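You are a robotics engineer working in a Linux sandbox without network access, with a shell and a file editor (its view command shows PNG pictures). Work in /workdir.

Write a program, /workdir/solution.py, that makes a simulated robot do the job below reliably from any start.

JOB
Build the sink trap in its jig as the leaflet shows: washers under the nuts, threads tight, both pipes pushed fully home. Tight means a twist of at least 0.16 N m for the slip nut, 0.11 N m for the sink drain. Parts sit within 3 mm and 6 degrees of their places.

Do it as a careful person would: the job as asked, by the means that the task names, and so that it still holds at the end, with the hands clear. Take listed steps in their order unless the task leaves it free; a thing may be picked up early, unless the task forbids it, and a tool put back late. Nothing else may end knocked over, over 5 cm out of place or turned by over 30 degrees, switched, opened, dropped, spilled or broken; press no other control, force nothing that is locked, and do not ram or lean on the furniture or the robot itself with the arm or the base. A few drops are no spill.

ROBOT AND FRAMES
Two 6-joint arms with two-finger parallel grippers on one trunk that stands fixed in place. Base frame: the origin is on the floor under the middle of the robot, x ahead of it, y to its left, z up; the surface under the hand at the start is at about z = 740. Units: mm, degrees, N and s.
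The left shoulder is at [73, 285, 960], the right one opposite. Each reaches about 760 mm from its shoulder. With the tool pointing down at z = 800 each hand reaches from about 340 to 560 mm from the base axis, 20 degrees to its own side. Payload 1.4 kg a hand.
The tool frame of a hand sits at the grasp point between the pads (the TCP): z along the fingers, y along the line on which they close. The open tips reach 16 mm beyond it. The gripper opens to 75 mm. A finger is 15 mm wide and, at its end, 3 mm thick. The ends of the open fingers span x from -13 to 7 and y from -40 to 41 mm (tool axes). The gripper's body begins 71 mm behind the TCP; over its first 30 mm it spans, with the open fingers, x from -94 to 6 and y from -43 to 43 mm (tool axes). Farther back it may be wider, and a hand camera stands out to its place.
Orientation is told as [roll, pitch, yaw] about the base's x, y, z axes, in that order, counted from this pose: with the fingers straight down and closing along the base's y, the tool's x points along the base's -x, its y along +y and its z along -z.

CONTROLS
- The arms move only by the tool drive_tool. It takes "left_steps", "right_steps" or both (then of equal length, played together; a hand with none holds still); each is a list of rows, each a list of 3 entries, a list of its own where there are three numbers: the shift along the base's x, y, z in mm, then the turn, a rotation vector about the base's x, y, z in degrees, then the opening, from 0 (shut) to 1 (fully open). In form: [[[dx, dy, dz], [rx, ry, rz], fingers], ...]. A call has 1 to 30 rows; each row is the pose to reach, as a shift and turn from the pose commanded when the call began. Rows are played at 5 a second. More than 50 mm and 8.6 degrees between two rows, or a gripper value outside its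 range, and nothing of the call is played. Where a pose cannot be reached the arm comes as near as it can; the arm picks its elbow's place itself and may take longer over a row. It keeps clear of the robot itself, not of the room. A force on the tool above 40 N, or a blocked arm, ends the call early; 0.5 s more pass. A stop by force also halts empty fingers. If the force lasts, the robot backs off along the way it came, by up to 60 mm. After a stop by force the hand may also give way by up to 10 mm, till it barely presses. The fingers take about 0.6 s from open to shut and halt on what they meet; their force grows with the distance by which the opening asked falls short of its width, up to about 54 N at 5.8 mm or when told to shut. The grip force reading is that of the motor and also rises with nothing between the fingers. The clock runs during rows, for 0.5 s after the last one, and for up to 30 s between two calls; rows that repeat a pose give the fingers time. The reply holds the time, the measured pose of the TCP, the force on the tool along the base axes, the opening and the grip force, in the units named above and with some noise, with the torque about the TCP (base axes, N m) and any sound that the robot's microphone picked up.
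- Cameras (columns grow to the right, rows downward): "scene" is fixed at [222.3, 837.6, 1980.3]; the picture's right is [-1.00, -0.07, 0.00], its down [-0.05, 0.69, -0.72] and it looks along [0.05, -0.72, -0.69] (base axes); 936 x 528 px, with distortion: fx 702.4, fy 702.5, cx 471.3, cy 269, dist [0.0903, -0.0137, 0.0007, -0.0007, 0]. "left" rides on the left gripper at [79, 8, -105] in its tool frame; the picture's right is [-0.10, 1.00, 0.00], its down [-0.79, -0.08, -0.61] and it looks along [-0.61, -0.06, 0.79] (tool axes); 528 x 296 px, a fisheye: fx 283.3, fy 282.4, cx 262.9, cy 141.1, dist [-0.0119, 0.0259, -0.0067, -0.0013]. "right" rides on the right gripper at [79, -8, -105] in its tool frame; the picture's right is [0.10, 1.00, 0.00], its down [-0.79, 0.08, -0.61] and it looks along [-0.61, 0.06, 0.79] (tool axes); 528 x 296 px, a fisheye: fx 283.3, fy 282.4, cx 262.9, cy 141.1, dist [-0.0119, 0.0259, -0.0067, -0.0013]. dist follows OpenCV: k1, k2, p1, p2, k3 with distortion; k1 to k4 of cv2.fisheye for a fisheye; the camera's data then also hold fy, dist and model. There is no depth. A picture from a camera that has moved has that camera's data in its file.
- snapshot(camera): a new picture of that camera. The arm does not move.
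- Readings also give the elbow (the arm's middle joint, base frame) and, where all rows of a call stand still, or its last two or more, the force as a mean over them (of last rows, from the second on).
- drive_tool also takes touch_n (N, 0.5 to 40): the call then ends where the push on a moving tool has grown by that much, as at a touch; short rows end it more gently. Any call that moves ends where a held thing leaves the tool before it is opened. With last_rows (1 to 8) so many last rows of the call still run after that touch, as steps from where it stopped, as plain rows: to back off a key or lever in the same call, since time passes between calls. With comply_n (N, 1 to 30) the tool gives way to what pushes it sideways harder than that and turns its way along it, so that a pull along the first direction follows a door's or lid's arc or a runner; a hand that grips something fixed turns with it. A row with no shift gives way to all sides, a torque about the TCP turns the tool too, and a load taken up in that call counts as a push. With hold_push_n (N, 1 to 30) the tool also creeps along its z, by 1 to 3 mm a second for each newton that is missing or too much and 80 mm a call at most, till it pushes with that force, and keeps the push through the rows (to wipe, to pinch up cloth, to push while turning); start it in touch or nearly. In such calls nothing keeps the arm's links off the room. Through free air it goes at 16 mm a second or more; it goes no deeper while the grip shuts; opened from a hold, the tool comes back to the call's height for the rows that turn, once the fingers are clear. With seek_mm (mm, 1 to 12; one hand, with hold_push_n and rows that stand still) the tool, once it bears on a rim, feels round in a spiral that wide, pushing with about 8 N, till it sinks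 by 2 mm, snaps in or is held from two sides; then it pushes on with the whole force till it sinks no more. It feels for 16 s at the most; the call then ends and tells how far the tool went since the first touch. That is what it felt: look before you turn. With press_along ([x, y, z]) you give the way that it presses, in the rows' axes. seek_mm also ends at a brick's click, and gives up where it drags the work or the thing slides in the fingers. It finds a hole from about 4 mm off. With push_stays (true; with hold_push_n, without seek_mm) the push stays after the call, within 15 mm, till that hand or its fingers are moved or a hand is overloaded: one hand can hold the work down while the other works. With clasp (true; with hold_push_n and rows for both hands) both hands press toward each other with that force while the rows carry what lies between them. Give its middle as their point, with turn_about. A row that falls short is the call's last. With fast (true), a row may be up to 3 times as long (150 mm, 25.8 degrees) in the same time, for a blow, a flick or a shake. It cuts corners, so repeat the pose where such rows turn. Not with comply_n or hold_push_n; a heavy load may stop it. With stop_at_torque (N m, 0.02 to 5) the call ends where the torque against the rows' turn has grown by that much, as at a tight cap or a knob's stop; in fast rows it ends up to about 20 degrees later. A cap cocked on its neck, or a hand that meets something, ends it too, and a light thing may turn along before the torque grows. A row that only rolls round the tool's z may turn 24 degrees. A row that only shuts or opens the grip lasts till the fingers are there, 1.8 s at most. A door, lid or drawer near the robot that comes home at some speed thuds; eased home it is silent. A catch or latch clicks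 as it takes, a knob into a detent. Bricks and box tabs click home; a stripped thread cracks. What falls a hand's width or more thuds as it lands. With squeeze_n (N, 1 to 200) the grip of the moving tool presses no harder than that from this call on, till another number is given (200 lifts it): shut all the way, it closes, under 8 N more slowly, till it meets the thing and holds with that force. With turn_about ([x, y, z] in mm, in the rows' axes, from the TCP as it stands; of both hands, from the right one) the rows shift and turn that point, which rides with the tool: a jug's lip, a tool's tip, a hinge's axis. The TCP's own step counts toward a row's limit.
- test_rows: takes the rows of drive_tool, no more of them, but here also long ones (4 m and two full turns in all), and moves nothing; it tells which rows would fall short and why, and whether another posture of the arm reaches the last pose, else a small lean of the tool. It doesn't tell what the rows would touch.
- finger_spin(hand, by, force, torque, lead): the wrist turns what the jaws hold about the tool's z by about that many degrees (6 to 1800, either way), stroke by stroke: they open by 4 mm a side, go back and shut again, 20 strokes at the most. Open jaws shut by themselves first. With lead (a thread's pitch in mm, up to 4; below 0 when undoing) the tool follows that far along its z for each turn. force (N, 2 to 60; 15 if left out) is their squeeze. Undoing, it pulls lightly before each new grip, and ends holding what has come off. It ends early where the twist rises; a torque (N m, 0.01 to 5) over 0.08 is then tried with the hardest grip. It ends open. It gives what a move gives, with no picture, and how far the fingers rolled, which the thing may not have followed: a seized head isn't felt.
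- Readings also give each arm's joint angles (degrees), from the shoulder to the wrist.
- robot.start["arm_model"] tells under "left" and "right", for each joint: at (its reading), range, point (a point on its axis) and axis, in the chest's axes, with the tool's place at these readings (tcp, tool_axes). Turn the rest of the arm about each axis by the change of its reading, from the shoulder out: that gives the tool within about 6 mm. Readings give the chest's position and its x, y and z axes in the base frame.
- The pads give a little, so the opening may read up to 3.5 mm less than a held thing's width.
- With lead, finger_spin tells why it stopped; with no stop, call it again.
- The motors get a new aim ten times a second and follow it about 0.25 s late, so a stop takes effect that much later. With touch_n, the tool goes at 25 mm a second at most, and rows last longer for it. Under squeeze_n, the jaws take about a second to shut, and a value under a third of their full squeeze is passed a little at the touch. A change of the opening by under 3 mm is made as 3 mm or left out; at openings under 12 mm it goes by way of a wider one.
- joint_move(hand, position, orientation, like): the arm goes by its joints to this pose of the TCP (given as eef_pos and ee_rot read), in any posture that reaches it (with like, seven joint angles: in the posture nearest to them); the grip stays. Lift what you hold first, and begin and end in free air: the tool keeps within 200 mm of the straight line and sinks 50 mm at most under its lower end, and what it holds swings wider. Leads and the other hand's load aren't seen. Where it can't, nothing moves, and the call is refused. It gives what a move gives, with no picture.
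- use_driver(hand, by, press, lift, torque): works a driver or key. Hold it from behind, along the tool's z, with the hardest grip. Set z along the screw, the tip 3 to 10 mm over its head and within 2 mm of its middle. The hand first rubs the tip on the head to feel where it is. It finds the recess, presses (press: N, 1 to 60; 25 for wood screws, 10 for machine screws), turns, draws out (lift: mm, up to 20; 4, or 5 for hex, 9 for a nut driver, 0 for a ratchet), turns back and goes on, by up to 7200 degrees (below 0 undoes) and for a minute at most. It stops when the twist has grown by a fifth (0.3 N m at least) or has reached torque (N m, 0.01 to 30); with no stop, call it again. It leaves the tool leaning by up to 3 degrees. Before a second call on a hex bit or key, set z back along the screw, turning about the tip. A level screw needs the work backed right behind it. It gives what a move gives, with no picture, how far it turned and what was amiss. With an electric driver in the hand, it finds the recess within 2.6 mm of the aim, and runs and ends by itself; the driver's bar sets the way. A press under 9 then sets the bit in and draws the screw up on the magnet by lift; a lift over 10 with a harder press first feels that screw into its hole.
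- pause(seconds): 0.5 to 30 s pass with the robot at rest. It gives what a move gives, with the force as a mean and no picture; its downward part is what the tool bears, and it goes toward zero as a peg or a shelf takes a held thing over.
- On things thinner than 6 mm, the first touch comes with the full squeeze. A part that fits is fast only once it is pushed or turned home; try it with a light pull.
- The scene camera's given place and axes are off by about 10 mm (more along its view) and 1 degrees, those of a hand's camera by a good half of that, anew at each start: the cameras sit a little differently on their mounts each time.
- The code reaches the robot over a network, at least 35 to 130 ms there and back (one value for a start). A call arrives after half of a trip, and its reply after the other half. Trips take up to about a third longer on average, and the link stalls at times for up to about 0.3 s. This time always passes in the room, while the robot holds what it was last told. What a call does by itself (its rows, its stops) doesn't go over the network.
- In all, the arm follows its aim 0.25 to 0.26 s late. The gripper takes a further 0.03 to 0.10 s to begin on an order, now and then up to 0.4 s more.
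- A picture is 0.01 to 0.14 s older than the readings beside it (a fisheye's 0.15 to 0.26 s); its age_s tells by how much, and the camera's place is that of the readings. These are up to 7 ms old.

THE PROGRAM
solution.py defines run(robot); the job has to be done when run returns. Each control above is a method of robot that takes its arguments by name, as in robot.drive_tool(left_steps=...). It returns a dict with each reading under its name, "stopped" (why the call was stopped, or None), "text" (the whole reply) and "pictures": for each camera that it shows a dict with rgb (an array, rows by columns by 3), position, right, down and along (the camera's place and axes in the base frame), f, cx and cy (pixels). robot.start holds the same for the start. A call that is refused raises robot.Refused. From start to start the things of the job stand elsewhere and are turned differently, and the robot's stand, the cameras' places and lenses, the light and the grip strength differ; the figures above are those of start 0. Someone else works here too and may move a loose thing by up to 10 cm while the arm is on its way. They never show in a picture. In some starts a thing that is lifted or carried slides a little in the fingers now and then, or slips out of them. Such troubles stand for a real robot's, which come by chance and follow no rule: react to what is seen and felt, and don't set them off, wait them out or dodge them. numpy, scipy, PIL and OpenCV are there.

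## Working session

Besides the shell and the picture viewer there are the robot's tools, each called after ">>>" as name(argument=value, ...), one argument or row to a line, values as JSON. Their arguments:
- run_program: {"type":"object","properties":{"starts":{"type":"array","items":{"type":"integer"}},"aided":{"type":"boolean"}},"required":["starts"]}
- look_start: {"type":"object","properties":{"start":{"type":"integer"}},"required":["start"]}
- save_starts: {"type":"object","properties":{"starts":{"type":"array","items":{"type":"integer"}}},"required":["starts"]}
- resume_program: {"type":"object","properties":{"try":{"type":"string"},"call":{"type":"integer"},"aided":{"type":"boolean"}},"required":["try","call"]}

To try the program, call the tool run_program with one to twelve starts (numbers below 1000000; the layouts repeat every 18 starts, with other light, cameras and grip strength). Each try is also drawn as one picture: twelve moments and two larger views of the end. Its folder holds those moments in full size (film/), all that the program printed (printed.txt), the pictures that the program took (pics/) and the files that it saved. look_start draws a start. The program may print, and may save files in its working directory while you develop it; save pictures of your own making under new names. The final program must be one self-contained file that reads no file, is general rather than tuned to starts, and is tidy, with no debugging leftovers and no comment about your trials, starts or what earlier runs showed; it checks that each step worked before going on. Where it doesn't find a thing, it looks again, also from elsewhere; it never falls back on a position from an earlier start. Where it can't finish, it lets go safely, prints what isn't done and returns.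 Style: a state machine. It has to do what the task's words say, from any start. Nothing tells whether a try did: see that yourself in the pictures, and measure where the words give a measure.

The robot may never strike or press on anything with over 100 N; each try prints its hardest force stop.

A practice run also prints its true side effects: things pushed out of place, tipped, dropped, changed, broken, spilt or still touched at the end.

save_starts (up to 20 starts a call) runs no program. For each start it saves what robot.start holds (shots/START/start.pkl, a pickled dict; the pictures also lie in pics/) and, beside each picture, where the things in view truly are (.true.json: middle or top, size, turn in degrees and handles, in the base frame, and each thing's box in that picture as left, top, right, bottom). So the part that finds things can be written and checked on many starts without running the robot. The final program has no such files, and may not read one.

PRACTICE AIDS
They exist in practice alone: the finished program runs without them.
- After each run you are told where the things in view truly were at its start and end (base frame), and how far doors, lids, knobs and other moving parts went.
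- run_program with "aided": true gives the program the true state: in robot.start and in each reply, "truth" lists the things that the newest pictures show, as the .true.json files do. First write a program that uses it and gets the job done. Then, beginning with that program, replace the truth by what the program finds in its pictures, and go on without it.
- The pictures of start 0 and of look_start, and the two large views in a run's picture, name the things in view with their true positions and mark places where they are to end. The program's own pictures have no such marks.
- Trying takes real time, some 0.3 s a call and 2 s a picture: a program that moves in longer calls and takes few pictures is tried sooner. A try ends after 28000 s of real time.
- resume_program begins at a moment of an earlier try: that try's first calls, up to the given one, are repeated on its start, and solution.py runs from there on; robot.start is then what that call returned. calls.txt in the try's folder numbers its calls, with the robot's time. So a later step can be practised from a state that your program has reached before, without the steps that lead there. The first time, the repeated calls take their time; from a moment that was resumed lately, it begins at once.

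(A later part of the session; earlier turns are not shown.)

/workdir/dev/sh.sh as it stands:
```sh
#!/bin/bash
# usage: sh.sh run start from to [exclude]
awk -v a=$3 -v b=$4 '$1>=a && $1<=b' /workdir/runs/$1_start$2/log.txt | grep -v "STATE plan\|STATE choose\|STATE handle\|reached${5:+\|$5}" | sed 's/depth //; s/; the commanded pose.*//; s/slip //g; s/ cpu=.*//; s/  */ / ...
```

```bash
cd /workdir; cat src/q_mate.py
```

```text
# ---------------------------------------------------------------- fitting a part

NEAR_THREAD = -11.5
PROBES = ((0, 0), (0, 0), (1, 0), (-1, 0), (0, 0.7), (0, -0.7), (1.8, 0), (-1.8, 0), (1, 0.7), (-1, -0.7), (1, -0.7), (-1, 0.7))


def wrist_lever(arm, q):
    """How far, horizontally, the fingertips are from the wrist."""
    frames = arm.links.frames(q)
    return np.linalg.norm((frames[-1] - frames[3])[..., :2, 3], axis=-1)


class Mating:
    """A hand that brings the part in it to its place. Depths count along the way in, and are zero at home."""

    def __init__(self, bench, part, move):
        self.bench, self.part, self.move, self.arm = bench, part, move, move.arm
        self.like = move.tool @ inv(move.grip)
        self.gauge, self.near = Gauge(bench, self.arm, part.base), False
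        self.aside, self.slant = np.zeros(3), IDENTITY

    def home(self):
        return likeness(self.part, self.part.goal(), self.like)

    def way(self):
        return self.home()[:3, :3] @ self.part.way

    def pose(self):
        return self.arm.tool() @ self.arm.hold

    def mouth(self):
        return apply(self.pose(), self.part.mouth)

    def offset(self):
        """The part's depth, how far it is off to the side, and its tilt."""
        off, way = self.mouth() - apply(self.home(), self.part.mouth) - self.aside, self.way()
        return off @ way, norm(np.cross(off, way)), angle_between(self.pose()[:3, :3] @ self.part.way, way)

    def tool_at(self, depth):
        """The tool's pose with the part at a depth, set aside and slanted as is wanted at present."""
        home = self.home()
        return shift(depth * self.way() + self.aside) @ about(apply(home, self.part.mouth), self.slant) @ home @ inv(self.arm.hold)

    def aim(self, across, along):
        part = self.part
        return Aim(apply(self.arm.hold, part.mouth), self.way(), across, along, tilt=1.5, spin=8.0 if part.is_round else 1.5)

    def hover(self, depth, across, along):
        return self.arm.settle(self.tool_at(depth), self.aim(across, along))

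    def advance(self, depth, force=0.0, step=2.5, across=0.5, along=0.7, patience=2):
        """Work the part in by taps till it is at a depth or goes no farther. Returns the depth reached."""
        arm, aim, idle = self.arm, self.aim(across, along), 0
        deepest = here = self.offset()[0]
        while here < depth - 0.5 and idle < patience:
            miss, point = aim.miss(arm.tool(), self.tool_at(min(depth + along, here + step)))
            stopped = arm.tap(arm.best_change(miss, point, aim.weights), arm.load_for(point, force * self.way()), free=False)
            checked(stopped, 'fitting the ' + self.part.name)
            here = self.offset()[0]
            idle, deepest = 0 if here > deepest + 0.4 else idle + 1, max(deepest, here)
            note('mate', self, 'advance %.0f' % force)
        return here

    def look(self, touched=False):
        support = self.gauge.look(touched)
        note('mate', self, 'look')
        if is_empty(self.arm) or support[self.part] < 0.3:
            raise Trouble('the %s has slipped' % self.part.name)

    def bring(self):
        bench, arm = self.bench, self.arm
        bench.park(arm.other)
        bench.go(arm, arm.links.joints(self.tool_at(-self.part.run)))
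        self.near, arm.heard, arm.other.heard = True, '', ''
        for again in (False, True, True):
            self.look(again)
            if self.gauge.sees_trap():
                return
        raise Trouble('the %s is not to be seen' % self.part.base.name)

    def misses_seal(self):
        """Whether the seal that belongs under the part has gone."""
        seal = self.part.seal
        return self.gauge.in_view.get(seal, 0) > 40 and self.gauge.support[seal] < 0.15

    def line_up(self, across, short=3.0):
        """Bring the part to just short of where it goes in."""
        if self.offset()[0] < -self.part.entry - short - 6:
            self.hover(-self.part.entry - short - 4, 1.2, 2.5)
            self.look()
        for _ in range(3):
            self.hover(-self.part.entry - short, across, 1.8)
            self.look()
            if self.offset()[1] < 1.4 * across:
                break

    def enter(self, across, least, askew=90.0):
        """Get the part `least` mm into its opening. Whenever the rim stops it or turns it askew, try a little to one side."""
        inside, outward = least - self.part.entry, self.across_view()
        for attempt, (ahead, beside) in enumerate(PROBES):
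            self.aside = ahead * outward + beside * np.cross(self.way(), outward)
            self.line_up(across)
            for along in (2.0, 1.0):
                self.advance(inside + 1.5, step=4.0, across=across, along=along)
                self.look(True)
                depth, off, tilt = self.offset()
                if depth > inside and tilt < askew + 0.25 * attempt:
                    return
                if depth > inside or off > 1.6 * across:
                    break
        raise Trouble('the %s does not go in' % self.part.name)

    def across_view(self):
        """The direction across the way in that leads away from the camera; along it the camera judges worst."""
        ray = self.mouth() - (self.arm.tool() @ self.arm.seat)[:3, 3]
        return unit(ray - ray @ self.way() * self.way())

    def pose_for(self, aside, lead, depth):
        """Set the part aside and slant it, so that the edge toward `lead` goes ahead by as many degrees as that is long."""
        self.aside, self.slant = aside, turn(np.cross(lead, self.way()))
        return self.tool_at(depth)

    def wriggle(self, steps, push):
        """Shake the part through poses, given as for pose_for, of which the last is a straight one."""
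        goals, forces = [self.pose_for(*step) for step in steps], [push * self.way()] * len(steps)
        checked(self.arm.shake(goals, self.mouth(), forces), 'fitting the ' + self.part.name)
        self.look(True)

    def hook_on(self, push):
        """Get a ring over the end of a pipe, which leaves it less play than the camera can make out.

        It comes slanted and set aside, so that its leading edge passes outside the pipe. Then it is drawn back till
        that edge lies against the pipe, and righted.
        """
        arm, entry, sides = self.arm, self.part.entry, np.outer((1, -1), self.across_view())
        Q = arm.links.joints(np.array([self.pose_for(2.5 * side, 12 * side, -entry - 4) for side in sides]))
        room = gaps(arm_balls(arm, Q, hand_balls(arm.side, arm.opening)), self.bench.obstacles(arm))
        side = sides[np.argmin(posture_cost(Q, -90) + 10 * np.maximum(8 - room, 0) - 20 * sides[:, 2])]
        note('log', 'hook', side @ sides[0], side, room, joint_margin(Q))
        self.pose_for(2.5 * side, 12 * side, -entry)
        self.line_up(0.8, 7.0)
        self.advance(0.5 - entry, step=3.0, across=0.8, along=1.0)
        steps = ((2.5, 12, 1), (1, 12, 3), (-1, 11, 4), (-2.5, 8, 5), (-2, 4, 7), (-1, 0, 9), (0, 0, 11))
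        self.wriggle([(aside * side, slant * side, depth - entry) for aside, slant, depth in steps], push)

    def rock_on(self, depth, push, slants):
        """Till a ring has come to a depth, rock it round and round, so that it slips off the rim that it may sit on."""
        for slant in slants:
            here, ahead = self.offset()[0], self.across_view()
            if here < depth:
                note('log', 'rock', slant)
                sides = [0 * ahead] + [apply(turn(angle * self.way()), ahead) for angle in range(0, 360, 72)] + [0 * ahead]
                self.wriggle([(-0.3 * slant * side, slant * side, here + 4) for side in sides], push)
        return self.offset()[0] > depth

    def slide(self, depth):
        """Move a ring along the pipe that it is on, without drawing it toward the pipe's middle."""
        off = self.mouth() - apply(self.home(), self.part.mouth)
        self.aside = off - off @ self.way() * self.way()
        self.advance(depth, across=0.8, patience=3)
        self.look(True)

    def work_in(self):
        """Get a pipe through nut and washer, which leave it less play than the camera can make out.

        It is set down leaning outward, so that one edge dips into the nut, and is then rubbed outward till that edge
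        meets the wall of the hole. Under its push the bend rolls outward to its stop, and stays there.
        Where the pipe sticks, it is rubbed and rocked to and fro, in both directions by turns.
        """
        arm, bend, side = self.arm, self.part.base, np.sign(self.part.place[0, 3])
        outward, sideways = side * bend.goal()[:3, 0], side * bend.goal()[:3, 1]
        self.aside, self.slant = -2.5 * outward, turn((ROLL + 5 - side * bend.deviation()[4]) * sideways)
        self.line_up(1.0, 6.0)
        self.advance(3 - self.part.entry, step=4.0, across=1.0, along=1.5)
        self.look(True)
        self.aside, depth, idle = np.zeros(3), self.offset()[0], 0
        while depth < -5 and idle < 6:
            lean = np.interp(depth, (-32, -26, -20), (5, 2.5, -1.5)) * sideways
            rolled = about(apply(bend.pose, bend.pivot), turn((ROLL - side * bend.deviation()[4]) * sideways))
            rubs = np.outer((0, 2, 4, 4, 0), (depth < -21) * outward)
            if idle:
                rubs = np.outer((-2, -4, -1, 2, 4, 1, 0), outward if idle % 2 else sideways)
            goals = []
            for rub in rubs:
                self.slant = turn(lean + 0.6 * (idle > 0) * np.cross(UP, rub))
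                goals.append(rolled @ self.tool_at(depth + 8))
            checked(arm.shake(goals, self.mouth(), rubs + (3 + idle) * self.way()), 'fitting the ' + self.part.name)
            note('log', 'shaken', idle)
            self.look(True)
            depth, idle = self.offset()[0], 0 if self.offset()[0] > depth + 2 else idle + 1
        self.slant = IDENTITY

    def confirm(self, depth):
        self.look(True)
        if self.offset()[0] < depth:
            raise Trouble('the %s sticks on its way in' % self.part.name)

    def back_out(self):
        """Draw the part away again, unless it may have caught its thread and would take the trap along."""
        if not self.near or self.arm.held is not self.part:
            return
        if self.part.how == SCREWED_ON and self.offset()[0] > NEAR_THREAD and self.offset()[1] < 5:
            self.keep_hold()
        else:
            self.arm.glide(shift(min(-self.part.run - self.offset()[0], 0) * self.way()) @ self.arm.tool(), pace=6)

    def keep_hold(self):
        """Count the part as standing in the trap, with the hand still on it."""
        self.arm.relax()
        self.part.mark(True, spun(shift(self.offset()[0] * self.way()) @ self.home(), self.pose()))
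        self.arm.held = None

    def release(self):
        """Let go, and watch where the part comes to rest."""
        arm, part = self.arm, self.part
        arm.relax()
        part.mark(True, self.pose())
        arm.grip(self.move.opening)
        arm.held = None
        gauge = Gauge(self.bench, arm, part, DROPPED)
        for distance in (15.0, BACK_OFF - 15.0):
            checked(arm.glide(drawn_back(arm.tool(), distance)), 'leaving the ' + part.name)
            support = gauge.look()[part]
        note('released', self, support)


class Grasp:
    """A hand at a part that is already in the trap. Spins are degrees about the part's axis, counted from `grip`."""
    PLAY = 13.0
    FIRM, TIGHT = 0.24, 0.36  # N m, as read with the friction of the joints

    def __init__(self, bench, part, arm, grip, width, stroke=0.0):
        self.bench, self.part, self.arm, self.grip, self.width, self.stroke = bench, part, arm, grip, width, stroke
        self.bend, self.gauge = bench.parts[0], Gauge(bench, arm, part)

    @classmethod
    def best(cls, bench, part, strokes=(0,)):
        """The grasp with which a hand can most easily bear down on the part, and turn it by one of the strokes."""
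        options, pads = [], apply(part.grips, [PAD])[:, 0]
        for arm in bench.arms:
            obstacles = bench.obstacles(arm, part, as_parked=True)
            tools = part.pose @ part.spins @ part.grips[:, None]
            Q = arm.links.joints(tools)
            costs = posture_cost(Q, 8) + 0.02 * travel(arm.q, Q) + 0.15 * wrist_lever(arm, Q) + bench.distaste(arm, Q)
            costs += 4 * np.maximum(6 - joint_margin(arm.links.joints(drawn_back(tools))), 0)
            costs += (part.grip_costs + 2 * np.hypot(pads[:, 0], pads[:, 1]))[:, None]
            for g in np.flatnonzero(np.isfinite(costs).any(1)):
                reached = np.isfinite(costs[g])
                room = gaps(arm_balls(arm, Q[g, reached], hand_balls(arm.side, part.widths[g] + cls.PLAY)), obstacles)
                costs[g, reached] += np.where(room > 2.0, 4 * np.maximum(7 - room, 0), np.inf)
            for stroke in strokes:
                worst = np.max([np.roll(costs, k, 1) for k in range(stroke // 10 + 1)], 0) + 3000 / max(stroke, 10)
                g, s = np.unravel_index(np.argmin(worst), worst.shape)
                options.append((worst[g, s], arm, part.spins[s] @ part.grips[g], part.widths[g], stroke))
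        cost, *grasp = min(options, key=lambda option: option[0])
        note('log', 'grasp', cost, grasp[0].name, angle_between((part.pose @ grasp[1])[:3, 2], -UP), *grasp[2:])
        if np.isinf(cost):
            raise Trouble('there is no room to take hold of the ' + part.name)
        return cls(bench, part, *grasp)

    def tool_at(self, spin=0.0):
        return self.part.pose @ rot_z(spin) @ self.grip

    def swing_to(self, spin, force=None):
        checked(self.arm.glide(self.tool_at(spin), 16.0, inv(self.grip)[:3, 3], force), 'turning the ' + self.part.name)

    def come(self):
        """Bring the open hand round the part: straight, if it is close by and nothing is in the way."""
        bench, arm = self.bench, self.arm
        for hand in bench.arms:
            if self.part.distance(apply(hand.tool(), [PAD]))[0] < 35:
                hand.grip(min(hand.opening + self.PLAY, FULL_OPENING))
                way = arm.links.joints(np.array([blend(hand.tool(), self.tool_at(), share) for share in np.linspace(0.2, 1, 8)]))
                balls = arm_balls(arm, way, hand_balls(arm.side, self.width + self.PLAY))
                if hand is arm and joint_margin(way).min() > 2 and gaps(balls, bench.obstacles(arm)).min() > 1.0:
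                    return
                checked(hand.glide(drawn_back(hand.tool())), 'leaving the ' + self.part.name)
        bench.park(arm.other)
        stand_off(bench, Move('hold', arm, self.tool_at(), opening=self.width + self.PLAY))
        self.gauge.look(True)
        checked(arm.glide(drawn_back(self.tool_at(), 20)), 'reaching for the ' + self.part.name)
        arm.settle(drawn_back(self.tool_at(), 20), Aim(PAD, arm.tool()[:3, 2], across=2.5, along=4.0, tilt=3.0))
        self.gauge.look()

    def take_hold(self, squeeze):
        arm = self.arm
        arm.grip(self.width + self.PLAY)
        self.swing_to(0.0)
        if self.gauge.look(True)[self.part] < 0.3 and self.part in self.gauge.in_view:
            raise Trouble('the %s is not to be seen between the fingers' % self.part.name)
        arm.settle(self.tool_at(), Aim(PAD, across=2.5, along=2.0, tilt=3.0, spin=10.0 if self.part.is_round else 2.0), tries=5)
        arm.grip(0.0, squeeze)
        if not max(self.width - 7, 1.5) < arm.opening < self.width + 4:
            raise Trouble('the fingers did not close on the ' + self.part.name)

    def turn(self, stroke, squeeze, push):
        """Make one stroke down the thread. Returns the twist that it took."""
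        self.take_hold(squeeze)
        for spin in np.linspace(0, -stroke, (stroke + 49) // 50 + 1)[1:]:
            self.swing_to(spin, -push * UP)
            twist = self.arm.torque[2]
            note('log', 'stroke', spin, 'depth', self.part.misfit()[0], 'twist', self.arm.torque[2], 'w', self.arm.opening)
            if twist > self.FIRM:
                break
        self.arm.relax()
        return twist

    def screw_down(self):
        """Turn the part, with a squeeze under which the fingers slip on a tight one. Returns whether it has got tight."""
        twists = self.part.twists
        for turned in range(0, 1700 + 4 * self.stroke, self.stroke):
            firm = [twist for twist in twists[-4:] if twist > self.FIRM]
            if len(firm) == 4 or (len(firm) > 1 and max(firm) > self.TIGHT):
                return True
            if firm:
                twists.append(self.turn(20, 17.0 * 1.3 ** (len(firm) - 1), 0.0))
            else:
                twists.append(self.turn(self.stroke, 17.0, 2.5 * (turned < 500 or self.part.misfit()[0] < -4)))
        return False

    def watch_roll(self):
        """The bend rolls in the jig when the hand moves what is fixed to it; work out how far it has."""
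        centre, axis = apply(self.bend.pose, self.bend.pivot), self.bench.jig.pose[:3, 1]
        levers = [apply(tool, PAD) - centre for tool in (self.tool_at(), self.arm.tool())]
        self.bend.pose = about(centre, swing(*(levers if self.part.is_round else np.cross(levers, axis)))) @ self.bend.pose
        self.look()

    def look(self):
        """Look at the part while the fingers are shut on it."""
        self.gauge.look(True)
        self.grip = inv(self.part.pose) @ self.arm.tool()

    def align(self):
        """Turn the part about its axis till it points the right way."""
        arm, part = self.arm, self.part
        for _ in range(5):
            spin = as_nudge(inv(part.place) @ part.local)[5]
            note('log', 'spin', spin)
            if abs(spin) < 0.8:
                break
            arm.settle(self.tool_at(-spin), Aim(inv(self.grip)[:3, 3], across=1.0, along=2.0, tilt=2.0, spin=0.6), tries=4)
            part.pose = spun(part.pose, arm.tool() @ inv(self.grip))
            self.watch_roll()

    def push(self):
        """Push the part down ever harder, the hardest pushes only briefly. Returns whether it has snapped home."""
        arm, part = self.arm, self.part
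        for force in np.arange(4.0, 41.0, 4.0):
            snapped = any('snap' in hand.heard for hand in self.bench.arms)
            command = arm.pressing(apply(part.pose, 15 * UP), -force * part.pose[:3, 2])
            if arm.can_keep(command):
                arm.play(np.linspace(arm.command, command, 4)[1:])
            elif not snapped:
                arm.play([command, command, arm.command], rest=0)
            note('log', 'push', force, arm.can_keep(command), arm.force.round(0), arm.torque, part.misfit()[0], difference(self.tool_at(), arm.tool()).round(1))
            if snapped:
                break
            if force in (8.0, 16.0):
                self.watch_roll()
        arm.relax(rows=5)
        if any('snap' in hand.heard for hand in self.bench.arms):
            part.make_fast()
        self.watch_roll()
        return part.fast

    def straighten(self):
        """Stand the trap upright in the jig."""
        arm, bend = self.arm, self.bend
        for _ in range(4):
            righting = self.bench.righting()
            note('log', 'roll', righting @ self.bench.jig.pose[:3, :2])
            if norm(righting if self.part.is_round else righting @ self.bench.jig.pose[:3, 1]) < 0.6:
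                break
            goal = about(apply(bend.pose, bend.pivot), turn(righting)) @ arm.tool()
            arm.settle(goal, Aim(PAD, across=0.8, along=1.0, tilt=2.0), tries=5)
            self.watch_roll()

    def slide(self, distance):
        """Move the part along its way in."""
        arm, part = self.arm, self.part
        way, before = part.pose[:3, :3] @ part.way, apply(arm.tool(), PAD)
        arm.settle(shift(distance * way) @ arm.tool(), Aim(PAD, way, across=1.0, along=0.4, tilt=2.0))
        part.pose = shift((apply(arm.tool(), PAD) - before) @ way * way) @ part.pose
        note('log', 'slid', distance, (apply(arm.tool(), PAD) - before) @ way)

    def take_out(self):
        """Count the part as being in the hand again, and draw it out of the trap."""
        arm, part = self.arm, self.part
        away = -(part.run + part.misfit()[0]) * part.goal()[:3, :3] @ part.way
        part.mark(False, part.pose)
        arm.held, arm.hold, arm.width = part, inv(arm.tool()) @ part.pose, self.width
        checked(arm.glide(shift(away) @ arm.tool(), pace=6), 'taking out the ' + part.name)

    def let_go(self):
        self.arm.grip(self.width + self.PLAY)
        checked(self.arm.glide(drawn_back(self.arm.tool())), 'leaving the ' + self.part.name)
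        self.gauge.look(True)


def take_grasp(bench, part, squeeze):
    grasp = Grasp.best(bench, part)
    grasp.come()
    grasp.take_hold(squeeze)
    grasp.look()
    return grasp


def watch(bench, part, doubt):
    """Look at a fitted part from two sides. Returns whether it was to be seen."""
    if not part.could_be_there():
        part.local = likeness(part, part.place, part.local)
    eyes, seen, local = [], 0, part.local
    for _ in range(4):
        arm = bench.aim_at(part.middle, eyes, max(170.0, 2.7 * part.shape.radius))
        if arm is not None:
            eyes.append((arm.tool() @ arm.seat)[:3, 3])
            if Gauge(bench, arm, part, doubt * 0.6 ** seen).look()[part] > 0.45 and part.could_be_there():
                seen, local = seen + 1, part.local
            note('watched', part, seen)
            part.local = local
        if seen == 2:
            break
    return seen > 0


def watch_flange(bench, flange):
    """Find where on its pipe the flange hangs, from views square to the pipe. Returns whether it was to be seen."""
    pipe, depths = flange.base, np.arange(-36, 40, 0.4)
    places, eyes, matches = flange.place @ shift([-FLANGE_PLAY, 0, 0] + np.outer(depths, flange.way)), [], []
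    flange.local = places[np.argmin(np.abs(depths - flange.misfit()[0]))]
    for _ in range(5):
        arm = bench.aim_at(apply(flange.goal(), flange.shape.middle), eyes, square_to=flange.goal()[:3, 2])
        if arm is None:
            continue
        eyes.append((arm.tool() @ arm.seat)[:3, 3])
        gauge = Gauge(bench, arm, flange, DROPPED)
        if gauge.look(True)[pipe] < 0.45:
            continue
        seen = inv(arm.tool() @ arm.seat) @ pipe.pose
        outlines = [Outline(gauge.picture, FLANGE, seen @ place, [(WALL_ARM, seen)]) for place in places]
        if np.median([outline.count for outline in outlines]) > 40:
            matches.append([outline.match_at(seen @ place, np.zeros((1, 2)))[0] * (outline.count > 20) for outline, place in zip(outlines, places)])
            match = np.mean(matches, 0)
            best = np.argmax(match)
            flange.local = places[best]
            note('log', 'flange', depths[np.argmax(matches[-1])], depths[best], match[best], match[np.abs(depths - depths[best]) > 3].max())
            note('watched', flange, len(matches))
            if len(matches) > 1 and match[best] > max(0.45, match[np.abs(depths - depths[best]) > 3].max() + 0.1):
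                return True
    if matches:
        flange.local = places[best]
    return bool(matches) and match[best] > 0.45
```

```bash
cd /workdir/dev; for s in 61 62 73 67; do echo == $s; grep -n "STATE inspect" ../runs/067_start$s/log.txt | head -1; n=$(grep "STATE inspect" ../runs/067_start$s/log.txt | head -1 | awk '{print $1}'); W=170 bash sh.sh 067 $s $n 99999 | grep -v "^[0-9]* [0-9.]* *\(left\|right\)" | head -42; done
```

```text
== 61
897:1617 STATE inspect strainer t=2675 cpu=218
1617 #gauge l jig 0.70/30 bend 0.00/1 washer 0.00/6 washer 0.00/0 nut 0.68/90 nut 0.00/0 tailpiece 0.69/16 arm 0.00/0 flange 0.00/0 gasket 0.00/0 drain 0.65/178 strainer 
1617 #watched 2 [-0.9 1.3 -1.7 -0.8 -1.8 0. ]
1617 EXAMINED strainer 1.7 1.6 2.0 bend [ 3.3 1. 0.1 1.6 -3.7 0. ] strainer 505 126 967 y82 t4
1617 STATE inspect strainer t=2675
1619 #gauge l jig 0.93/164 bend 0.92/86 washer 0.00/3 washer 0.00/4 nut 0.63/86 nut 0.73/91 tailpiece 0.65/20 arm 0.67/82 flange 0.18/28 gasket 0.00/0 drain 0.75/138 stra
1619 #watched 1 [ 0. -0.1 0.5 -0.7 -0.4 -0.2]
1621 #gauge l jig 0.87/89 bend 0.84/32 washer 0.00/5 washer 0.00/5 nut 0.76/46 nut 0.63/97 tailpiece 0.86/14 arm 0.96/75 flange 0.67/30 gasket 0.00/0 drain 0.67/214 strai
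1621 #watched 2 [ 0. -0.1 0.5 -0.7 -0.4 -0.1]
1621 EXAMINED wall arm -0.5 0.2 0.8 bend [ 3.7 1.4 0. 1.6 -3.9 -0.2] arm 507 -30 887 y-91 t4
1623 #gauge l jig 0.94/453 bend 0.95/126 washer 0.00/0 washer 0.00/0 nut 0.79/43 nut 0.71/72 tailpiece 0.50/18 arm 0.91/90 flange 0.18/106 gasket 0.00/0 drain 0.60/10 str
1623 #watched 1 [ 4. 1.1 -0.1 1.5 -3.6 -0.2]
1626 #gauge l jig 0.94/435 bend 0.95/111 washer 0.00/1 washer 0.00/1 nut 0.65/65 nut 0.85/53 tailpiece 0.94/16 arm 0.86/28 flange 0.00/0 gasket 0.00/0 drain 0.70/23 strai
1626 #watched 2 [ 4. 1.2 -0.2 1.6 -3.6 -0.1]
1626 EXAMINED trap bend 0.3 0.6 4.0 bend [ 4. 1.2 -0.2 1.6 -3.6 -0.1] bend 510 75 817 y-90 t4
1626 STATE stand_upright trap bend t=2696
1626 grasp 319.64 left 32.08 58 0
1630 #gauge l jig 0.00/0 bend 0.00/0 washer 0.00/1 washer 0.00/3 nut 0.35/20 nut 0.53/47 tailpiece 0.53/15 arm 0.88/104 flange 0.74/92 gasket 0.00/0 drain 0.81/204 strain
1632 #gauge l jig 0.00/0 bend 0.00/0 washer 0.00/2 washer 0.00/4 nut 0.64/28 nut 0.51/59 tailpiece 0.59/22 arm 0.82/108 flange 0.72/96 gasket 0.00/0 drain 0.77/228 strain
1635 #gauge l jig 0.00/1 bend 0.00/0 washer 0.00/6 washer 0.00/3 nut 0.48/46 nut 0.59/79 tailpiece 0.77/30 arm 0.86/111 flange 0.79/103 gasket 0.00/0 drain 0.71/251 strai
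1637 #gauge l jig 0.00/3 bend 0.00/0 washer 0.00/6 washer 0.00/4 nut 0.55/53 nut 0.55/80 tailpiece 0.55/29 arm 0.87/110 flange 0.80/103 gasket 0.00/0 drain 0.66/213 strai
1637 roll [-1.69 2.95]
1643 #gauge l jig 0.00/3 bend 0.00/0 washer 0.00/6 washer 0.00/4 nut 0.59/54 nut 0.58/81 tailpiece 0.57/30 arm 0.85/110 flange 0.80/103 gasket 0.00/0 drain 0.67/212 strai
1643 roll [0.1 0.44]
1646 #gauge l jig 0.00/0 bend 0.00/0 washer 0.00/3 washer 0.00/4 nut 0.59/27 nut 0.49/49 tailpiece 0.58/19 arm 0.85/105 flange 0.76/93 gasket 0.00/0 drain 0.75/210 strain
1646 STATE inspect trap bend t=2726
1649 #gauge l jig 0.87/186 bend 0.93/111 washer 0.00/2 washer 0.00/4 nut 0.63/97 nut 0.72/95 tailpiece 0.79/24 arm 0.69/87 flange 0.44/57 gasket 0.00/0 drain 0.78/116 str
1649 #watched 1 [ 0. -0.1 0.5 -0.7 -0.4 -0.1]
1652 #gauge l jig 0.97/59 bend 0.00/0 washer 0.00/0 washer 0.00/4 nut 0.00/0 nut 0.83/30 tailpiece 0.00/0 arm 0.86/88 flange 0.87/92 gasket 0.00/0 drain 0.25/77 strainer 
1652 #watched 2 [ 0. -0.1 0.5 -0.7 -0.4 -0.4]
1652 EXAMINED wall arm -0.5 0.2 0.9 bend [ 0.6 -0.2 -0.4 -0.3 -1. 0.2] arm 510 -32 883 y-90 t2
1655 #gauge l jig 0.96/404 bend 0.92/149 washer 0.00/1 washer 0.00/1 nut 0.74/97 nut 0.84/82 tailpiece 0.75/40 arm 0.89/99 flange 0.19/104 gasket 0.00/0 drain 0.69/26 str
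1655 #watched 1 [ 1.4 -0.1 -0.3 -0.2 -1.4 0.3]
1658 #gauge l jig 0.97/458 bend 0.96/132 washer 0.00/1 washer 0.00/1 nut 0.75/101 nut 0.81/69 tailpiece 0.80/35 arm 0.86/35 flange 0.43/53 gasket 0.00/0 drain 0.62/42 str
1658 #watched 2 [ 1.3 0. -0.4 -0.1 -1.4 0.2]
1658 EXAMINED trap bend 0.4 0.2 1.4 bend [ 1.3 0. -0.4 -0.1 -1.4 0.2] bend 510 75 817 y-90 t2
1658 STATE stand_upright trap bend t=2755
1658 grasp 319.13 left 31.0 58 0
1662 #gauge l jig 0.00/2 bend 0.00/0 washer 0.00/2 washer 0.00/2 nut 0.59/22 nut 0.64/72 tailpiece 0.53/15 arm 0.89/95 flange 0.73/88 gasket 0.00/0 drain 0.73/202 straine
1664 #gauge l jig 0.50/8 bend 0.00/2 washer 0.00/5 washer 0.00/4 nut 0.63/38 nut 0.68/85 tailpiece 0.71/24 arm 0.85/95 flange 0.73/94 gasket 0.00/0 drain 0.72/224 straine
1667 #gauge l jig 0.70/20 bend 0.00/7 washer 0.00/7 washer 0.00/2 nut 0.51/61 nut 0.68/98 tailpiece 0.55/29 arm 0.88/97 flange 0.77/96 gasket 0.00/0 drain 0.70/240 strain
1671 #gauge l jig 0.67/15 bend 0.00/5 washer 0.00/6 washer 0.00/3 nut 0.48/48 nut 0.66/96 tailpiece 0.60/30 arm 0.92/98 flange 0.78/97 gasket 0.00/0 drain 0.66/212 strain
1671 roll [0.53 0.68]
== 62
732:1252 STATE inspect strainer t=2113 cpu=176
1252 #gauge r jig 0.00/5 bend 0.00/0 washer 0.00/6 washer 0.00/0 nut 0.62/68 nut 0.00/0 tailpiece 0.43/21 arm 0.00/0 flange 0.00/0 gasket 0.00/0 drain 0.78/168 strainer 0
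1252 #watched 2 [ 0. 1.8 -1.1 -0.7 0.5 0. ]
1252 EXAMINED strainer 1.1 1.8 0.9 bend [-4.6 1.5 0.5 1.8 4. -0.2] strainer 555 -43 972 y21 t3
1252 STATE inspect strainer t=2113
1254 #gauge r jig 0.92/207 bend 0.89/106 washer 0.00/2 washer 0.00/2 nut 0.71/98 nut 0.76/97 tailpiece 0.61/23 arm 0.95/96 flange 0.56/66 gasket 0.00/0 drain 0.74/149 str
1254 #watched 1 [-0.1 -0.1 -0.1 -0.8 -0.1 0.4]
1256 #gauge r jig 0.93/389 bend 0.84/43 washer 0.00/0 washer 0.00/0 nut 0.00/1 nut 0.69/32 tailpiece 0.00/0 arm 0.93/120 flange 0.57/95 gasket 0.00/0 drain 0.00/0 straine
1256 #watched 2 [-0.1 -0.1 -0.1 -0.7 -0.1 0. ]
1256 EXAMINED wall arm 0.1 0.2 0.7 bend [-2.8 1.2 0.3 1.7 3. 0.1] arm 558 -188 874 y-90 t3
1258 #gauge r jig 0.92/442 bend 0.94/100 washer 0.00/1 washer 0.00/2 nut 0.69/62 nut 0.66/95 tailpiece 0.64/14 arm 0.87/134 flange 0.75/103 gasket 0.00/0 drain 0.75/63 st
1258 #watched 1 [-2.6 1.2 0.1 1.7 2.8 0. ]
1261 #gauge r jig 0.92/404 bend 0.95/152 washer 0.00/0 washer 0.00/0 nut 0.67/57 nut 0.75/48 tailpiece 0.00/0 arm 0.87/52 flange 0.80/93 gasket 0.00/0 drain 0.00/0 strain
1261 #watched 2 [-3. 0.9 0. 1.5 2.8 -0.1]
1261 EXAMINED trap bend 0.1 0.7 3.2 bend [-3. 0.9 0. 1.5 2.8 -0.1] bend 560 -75 817 y-90 t3
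1261 STATE stand_upright trap bend t=2133
1261 grasp 327.36 right 47.06 58 0
1265 #gauge r jig 0.00/0 bend 0.00/0 washer 0.00/0 washer 0.00/0 nut 0.40/10 nut 0.00/0 tailpiece 0.57/21 arm 0.00/0 flange 0.00/0 gasket 0.00/0 drain 0.68/180 strainer 0
1268 #gauge r jig 0.00/0 bend 0.00/0 washer 0.00/0 washer 0.00/0 nut 0.50/12 nut 0.00/0 tailpiece 0.56/27 arm 0.00/0 flange 0.00/0 gasket 0.00/0 drain 0.70/201 strainer 0
1271 #gauge r jig 0.00/0 bend 0.00/0 washer 0.00/4 washer 0.00/0 nut 0.51/43 nut 0.00/0 tailpiece 0.85/41 arm 0.50/8 flange 0.00/0 gasket 0.00/0 drain 0.76/213 strainer 0
1274 #gauge r jig 0.00/0 bend 0.00/0 washer 0.00/0 washer 0.00/0 nut 0.68/22 nut 0.00/0 tailpiece 0.73/33 arm 0.00/0 flange 0.00/0 gasket 0.00/0 drain 0.63/197 strainer 0
1274 roll [-2.07 -4.44]
1280 #gauge r jig 0.00/0 bend 0.00/0 washer 0.00/0 washer 0.00/0 nut 0.68/19 nut 0.00/0 tailpiece 0.56/34 arm 0.00/0 flange 0.00/0 gasket 0.00/0 drain 0.59/195 strainer 0
1280 roll [ 0.28 -0.44]
1283 #gauge r jig 0.00/0 bend 0.00/0 washer 0.00/0 washer 0.00/0 nut 0.00/0 nut 0.00/0 tailpiece 0.85/13 arm 0.00/0 flange 0.00/0 gasket 0.00/0 drain 0.77/184 strainer 0.
1283 STATE inspect trap bend t=2166
1286 #gauge r jig 0.93/215 bend 0.88/105 washer 0.00/2 washer 0.00/1 nut 0.80/85 nut 0.75/88 tailpiece 0.77/22 arm 0.87/106 flange 0.52/46 gasket 0.00/0 drain 0.81/100 st
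1286 #watched 1 [-0.1 -0.1 -0.1 -0.7 -0.2 0.4]
1288 #gauge r jig 0.90/361 bend 0.74/47 washer 0.00/1 washer 0.00/1 nut 0.78/40 nut 0.80/65 tailpiece 0.67/9 arm 0.85/139 flange 0.41/97 gasket 0.00/0 drain 0.75/61 strai
1288 #watched 2 [-0.1 -0.1 -0.1 -0.7 -0.2 0.1]
1288 EXAMINED wall arm 0.1 0.2 0.8 bend [ 1.7 -1.1 0.1 -1. -1.2 -0.1] arm 561 -183 882 y-90 t2
1290 #gauge r jig 0.95/390 bend 0.95/156 washer 0.00/0 washer 0.00/1 nut 0.72/98 nut 0.71/102 tailpiece 0.80/30 arm 0.95/126 flange 0.74/107 gasket 0.00/0 drain 0.86/44 s
1290 #watched 1 [ 1.4 -1.3 0. -1.2 -1.2 0.1]
1292 #gauge r jig 0.94/432 bend 0.94/143 washer 0.00/0 washer 0.00/0 nut 0.85/65 nut 0.69/87 tailpiece 0.87/15 arm 0.85/61 flange 0.00/0 gasket 0.00/0 drain 0.90/30 strai
1292 #watched 2 [ 1.2 -1.2 0. -1.1 -1.3 -0.1]
1292 EXAMINED trap bend 0.0 0.1 1.6 bend [ 1.2 -1.2 0. -1.1 -1.3 -0.1] bend 560 -75 817 y-90 t2
1292 STATE stand_upright trap bend t=2186
1292 grasp 328.79 right 50.18 58 0
1296 #gauge r jig 0.00/0 bend 0.00/0 washer 0.00/0 washer 0.00/0 nut 0.00/0 nut 0.00/0 tailpiece 1.00/13 arm 0.00/0 flange 0.00/0 gasket 0.00/0 drain 0.65/173 strainer 0.
1299 #gauge r jig 0.00/0 bend 0.00/0 washer 0.00/0 washer 0.00/0 nut 0.00/0 nut 0.00/0 tailpiece 0.88/24 arm 0.00/0 flange 0.00/0 gasket 0.00/0 drain 0.63/193 strainer 0.
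1302 #gauge r jig 0.00/0 bend 0.00/0 washer 0.00/0 washer 0.00/0 nut 0.65/23 nut 0.00/0 tailpiece 0.92/37 arm 0.69/13 flange 0.00/0 gasket 0.00/0 drain 0.69/197 strainer 
1306 #gauge r jig 0.00/0 bend 0.00/0 washer 0.00/0 washer 0.00/0 nut 0.60/10 nut 0.00/0 tailpiece 0.94/33 arm 0.00/0 flange 0.00/0 gasket 0.00/0 drain 0.69/185 strainer 0
1306 roll [1.1 0.47]
== 73
763:1401 STATE inspect strainer t=2468 cpu=220
1401 #gauge l jig 0.00/4 bend 0.00/0 washer 0.00/3 washer 0.00/0 nut 0.54/61 nut 0.44/9 tailpiece 0.65/20 arm 0.98/81 flange 0.71/63 gasket 0.00/0 drain 0.84/147 strainer
1401 #watched 2 [ 0.4 0.4 -0.5 -0.9 1.4 0. ]
1401 EXAMINED strainer 0.5 0.6 1.7 bend [ 1.4 1.7 0.3 2.4 -1.7 -0.3] strainer 505 19 969 y46 t2
1401 STATE inspect strainer t=2468
1403 #gauge l jig 0.89/188 bend 0.90/105 washer 0.00/2 washer 0.00/1 nut 0.64/100 nut 0.71/95 tailpiece 0.73/22 arm 0.64/98 flange 0.54/70 gasket 0.00/0 drain 0.83/138 st
1403 #watched 1 [ 0.1 -0.2 0.2 -0.7 -0.5 -0.4]
1407 #gauge r jig 0.88/373 bend 0.73/64 washer 0.00/0 washer 0.00/0 nut 0.95/57 nut 0.83/64 tailpiece 0.78/18 arm 0.64/117 flange 0.62/81 gasket 0.00/0 drain 0.77/73 stra
1407 #watched 2 [ 0.1 -0.1 0.2 -0.7 -0.5 -0.5]
1407 EXAMINED wall arm -0.2 0.1 1.0 bend [ 1.6 1.4 0.3 1.9 -1.2 0.1] arm 507 -133 883 y-91 t2
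1409 #gauge r jig 0.91/492 bend 0.93/113 washer 0.00/0 washer 0.00/0 nut 0.84/50 nut 0.83/76 tailpiece 0.71/14 arm 0.83/104 flange 0.78/101 gasket 0.00/0 drain 0.61/18 st
1409 #watched 1 [ 1.8 1.3 0.3 2. -1.4 0.1]
1411 #gauge r jig 0.92/403 bend 0.93/136 washer 0.00/1 washer 0.00/1 nut 0.68/84 nut 0.73/81 tailpiece 0.36/25 arm 0.95/43 flange 0.00/0 gasket 0.00/0 drain 0.45/74 strai
1411 #watched 2 [ 1.6 1. 0.1 1.7 -1.4 -0.1]
1411 EXAMINED trap bend -0.1 0.7 2.2 bend [ 1.6 1. 0.1 1.7 -1.4 -0.1] bend 510 -25 817 y-90 t2
1411 STATE stand_upright trap bend t=2494
1411 grasp 327.07 right 44.92 58 0
1416 #gauge r jig 0.00/0 bend 0.00/0 washer 0.00/0 washer 0.00/0 nut 0.25/16 nut 0.00/0 tailpiece 0.71/24 arm 0.00/0 flange 0.00/0 gasket 0.00/0 drain 0.74/155 strainer 0
1419 #gauge r jig 0.00/0 bend 0.00/0 washer 0.00/0 washer 0.00/0 nut 0.26/23 nut 0.00/0 tailpiece 0.84/31 arm 0.00/0 flange 0.00/0 gasket 0.00/0 drain 0.59/177 strainer 0
1422 #gauge r jig 0.00/0 bend 0.00/0 washer 0.00/0 washer 0.00/0 nut 0.35/46 nut 0.00/0 tailpiece 0.82/40 arm 0.00/0 flange 0.00/0 gasket 0.00/0 drain 0.61/189 strainer 0
1425 #gauge r jig 0.00/0 bend 0.00/0 washer 0.00/0 washer 0.00/0 nut 0.38/29 nut 0.00/0 tailpiece 0.81/36 arm 0.00/0 flange 0.00/0 gasket 0.00/0 drain 0.65/173 strainer 0
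1425 roll [-2.65 1.15]
1431 #gauge r jig 0.00/0 bend 0.00/0 washer 0.00/0 washer 0.00/0 nut 0.32/28 nut 0.00/0 tailpiece 0.75/36 arm 0.00/0 flange 0.00/0 gasket 0.00/0 drain 0.69/174 strainer 0
1431 roll [-1.56 0.5 ]
1437 #gauge r jig 0.00/0 bend 0.00/0 washer 0.00/0 washer 0.00/0 nut 0.50/28 nut 0.00/0 tailpiece 0.86/36 arm 0.00/0 flange 0.00/0 gasket 0.00/0 drain 0.72/170 strainer 0
1437 roll [-1.52 0.54]
1443 #gauge r jig 0.00/0 bend 0.00/0 washer 0.00/0 washer 0.00/0 nut 0.48/29 nut 0.00/0 tailpiece 0.78/36 arm 0.00/0 flange 0.00/0 gasket 0.00/0 drain 0.69/172 strainer 0
1443 roll [-0.9 -0.2]
1449 #gauge r jig 0.00/0 bend 0.00/0 washer 0.00/0 washer 0.00/0 nut 0.48/25 nut 0.00/0 tailpiece 0.81/36 arm 0.00/0 flange 0.00/0 gasket 0.00/0 drain 0.68/174 strainer 0
1452 #gauge r jig 0.00/0 bend 0.00/0 washer 0.00/0 washer 0.00/0 nut 0.00/4 nut 0.00/0 tailpiece 0.94/17 arm 0.00/0 flange 0.00/0 gasket 0.00/0 drain 0.69/161 strainer 0.
1452 STATE inspect trap bend t=2547
1455 #gauge r jig 0.91/422 bend 0.89/101 washer 0.00/0 washer 0.00/1 nut 0.72/81 nut 0.68/85 tailpiece 0.50/18 arm 0.95/104 flange 0.59/63 gasket 0.00/0 drain 0.81/21 str
1455 #watched 1 [ 0.1 -0.1 0.2 -0.7 -0.5 -0.8]
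1457 #gauge r jig 0.87/379 bend 0.91/47 washer 0.00/0 washer 0.00/1 nut 0.84/25 nut 0.78/58 tailpiece 0.00/3 arm 0.76/125 flange 0.64/107 gasket 0.00/0 drain 0.00/0 strai
1457 #watched 2 [ 0.1 -0.1 0.2 -0.7 -0.6 -0.9]
1457 EXAMINED wall arm -0.2 0.1 1.3 bend [ 1.5 0.1 0.2 0.6 -1.3 -0. ] arm 508 -132 883 y-91 t2
1460 #gauge r jig 0.95/474 bend 0.88/132 washer 0.00/0 washer 0.00/3 nut 0.72/64 nut 0.62/103 tailpiece 0.79/14 arm 0.90/93 flange 0.70/84 gasket 0.00/0 drain 0.59/17 str
1460 #watched 1 [ 1.4 0.1 0.2 0.6 -1.3 0. ]
1463 #gauge r jig 0.89/463 bend 0.95/112 washer 0.00/2 washer 0.00/1 nut 0.74/92 nut 0.74/89 tailpiece 0.60/20 arm 0.93/72 flange 0.00/3 gasket 0.00/0 drain 0.33/9 strain
1463 #watched 2 [ 1.2 -0. 0.2 0.4 -1.4 -0.3]
1463 EXAMINED trap bend -0.2 0.5 1.5 bend [ 1.2 -0. 0.2 0.4 -1.4 -0.3] bend 510 -25 817 y-91 t2
1463 STATE stand_upright trap bend t=2570
1463 grasp 329.1 right 43.96 58 0
== 67
874:1886 STATE inspect strainer t=3504 cpu=275
1886 #gauge r jig 1.00/33 bend 0.00/1 washer 0.00/3 washer 0.00/0 nut 0.63/87 nut 0.00/0 tailpiece 0.67/21 arm 0.00/0 flange 0.00/0 gasket 0.00/0 drain 0.78/153 strainer 
1886 #watched 2 [-0. 1.7 -0.9 -1.4 -1.1 -0. ]
1886 EXAMINED strainer 0.9 1.7 1.7 bend [ 2.8 2. 0.3 2. -2.9 -0.2] strainer 505 -75 967 y-9 t4
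1886 STATE inspect strainer t=3504
1888 #gauge r jig 0.94/434 bend 0.86/83 washer 0.00/2 washer 0.00/1 nut 0.88/81 nut 0.77/71 tailpiece 0.68/19 arm 0.70/82 flange 0.26/70 gasket 0.00/0 drain 0.82/102 stra
1888 #watched 1 [-0.2 0.1 -0.2 0. 0.1 1.7]
1890 #gauge r jig 0.93/69 bend 0.77/26 washer 0.00/2 washer 0.00/3 nut 0.43/21 nut 0.70/100 tailpiece 0.62/8 arm 0.92/91 flange 0.37/49 gasket 0.00/0 drain 0.80/166 strai
1890 #watched 2 [-0.2 0.1 -0.2 -0. 0.1 1.1]
1890 EXAMINED wall arm 0.2 0.2 1.1 bend [ 3.4 1.5 0.1 1.9 -3.3 0.2] arm 508 -230 886 y-90 t4
1892 #gauge r jig 0.96/513 bend 0.95/134 washer 0.00/2 washer 0.00/1 nut 0.74/62 nut 0.73/78 tailpiece 0.73/15 arm 0.88/98 flange 0.26/107 gasket 0.00/0 drain 0.80/40 str
1892 #watched 1 [ 4.2 1.1 0.1 1.9 -3.5 -0.1]
1895 #gauge r jig 0.93/488 bend 0.97/132 washer 0.00/0 washer 0.00/0 nut 0.78/41 nut 0.76/50 tailpiece 0.82/22 arm 0.90/58 flange 0.43/91 gasket 0.00/0 drain 0.82/17 stra
1895 #watched 2 [ 4.1 0.9 0.1 1.8 -3.6 -0.4]
1895 EXAMINED trap bend 0.1 1.0 4.0 bend [ 4.1 0.9 0.1 1.8 -3.6 -0.4] bend 509 -125 817 y-90 t4
1895 STATE stand_upright trap bend t=3526
1895 grasp 322.18 right 36.89 58 0
1899 #gauge r jig 0.00/0 bend 0.00/0 washer 0.00/1 washer 0.00/0 nut 0.77/22 nut 0.00/0 tailpiece 0.47/19 arm 0.00/0 flange 0.00/0 gasket 0.00/0 drain 0.76/175 strainer 0
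1902 #gauge r jig 0.00/0 bend 0.00/0 washer 0.00/4 washer 0.00/0 nut 0.69/32 nut 0.00/0 tailpiece 0.74/27 arm 0.00/0 flange 0.00/0 gasket 0.00/0 drain 0.79/196 strainer 0
1905 #gauge r jig 0.00/0 bend 0.00/0 washer 0.00/4 washer 0.00/0 nut 0.67/54 nut 0.00/0 tailpiece 0.64/36 arm 0.00/3 flange 0.00/0 gasket 0.00/0 drain 0.69/219 strainer 0
1908 #gauge r jig 0.00/0 bend 0.00/0 washer 0.00/3 washer 0.00/0 nut 0.67/36 nut 0.00/0 tailpiece 0.53/34 arm 0.00/0 flange 0.00/0 gasket 0.00/0 drain 0.66/192 strainer 0
1908 roll [-1.98 2.32]
1914 #gauge r jig 0.00/0 bend 0.00/0 washer 0.00/3 washer 0.00/0 nut 0.66/32 nut 0.00/0 tailpiece 0.56/32 arm 0.00/0 flange 0.00/0 gasket 0.00/0 drain 0.68/193 strainer 0
1914 roll [-0.78 1.44]
1920 #gauge r jig 0.00/0 bend 0.00/0 washer 0.00/3 washer 0.00/0 nut 0.65/31 nut 0.00/0 tailpiece 0.50/32 arm 0.00/0 flange 0.00/0 gasket 0.00/0 drain 0.65/191 strainer 0
1920 roll [-0.75 1.42]
1926 #gauge r jig 0.00/0 bend 0.00/0 washer 0.00/3 washer 0.00/0 nut 0.62/32 nut 0.00/0 tailpiece 0.55/33 arm 0.00/0 flange 0.00/0 gasket 0.00/0 drain 0.67/190 strainer 0
1926 roll [-0.75 1.4 ]
1932 #gauge r jig 0.00/0 bend 0.00/0 washer 0.00/2 washer 0.00/0 nut 0.66/32 nut 0.00/0 tailpiece 0.59/34 arm 0.00/0 flange 0.00/0 gasket 0.00/0 drain 0.68/189 strainer 0
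1935 #gauge r jig 0.00/0 bend 0.00/0 washer 0.00/0 washer 0.00/0 nut 0.64/14 nut 0.00/0 tailpiece 0.58/19 arm 0.00/0 flange 0.00/0 gasket 0.00/0 drain 0.75/178 strainer 0
1935 STATE inspect trap bend t=3577
1938 #gauge r jig 0.93/122 bend 0.87/86 washer 0.00/4 washer 0.00/2 nut 0.61/98 nut 0.76/93 tailpiece 0.78/23 arm 0.92/102 flange 0.38/86 gasket 0.00/0 drain 0.81/145 str
1938 #watched 1 [-0.2 0.1 -0.1 -0.1 0.1 0.9]
1940 #gauge r jig 0.88/417 bend 0.92/74 washer 0.00/0 washer 0.00/3 nut 0.67/21 nut 0.78/60 tailpiece 0.00/0 arm 0.71/115 flange 0.28/58 gasket 0.00/0 drain 0.00/0 strain
1940 #watched 2 [-0.2 0.1 -0.1 -0.1 0.1 0.7]
1940 EXAMINED wall arm 0.1 0.2 0.7 bend [ 3. -0.1 0. 0.2 -2.4 -0.6] arm 509 -232 884 y-90 t2
1942 #gauge r jig 0.95/387 bend 0.97/143 washer 0.00/0 washer 0.00/1 nut 0.83/48 nut 0.72/98 tailpiece 0.58/12 arm 0.90/92 flange 0.15/54 gasket 0.00/0 drain 0.00/0 strai
1942 #watched 1 [ 2.8 -0.5 0. 0.1 -2.4 -0.5]
1945 #gauge r jig 0.90/423 bend 0.94/154 washer 0.00/0 washer 0.00/1 nut 0.80/71 nut 0.82/84 tailpiece 0.79/14 arm 0.87/61 flange 0.00/0 gasket 0.00/0 drain 0.00/2 strain
1945 #watched 2 [ 2.4 -0.5 -0. 0.1 -2.3 -0.8]
1945 EXAMINED trap bend 0.1 0.6 2.4 bend [ 2.4 -0.5 -0. 0.1 -2.3 -0.8] bend 510 -125 817 y-91 t2
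1945 STATE stand_upright trap bend t=3598
1945 grasp 324.4 right 36.1 58 0
```

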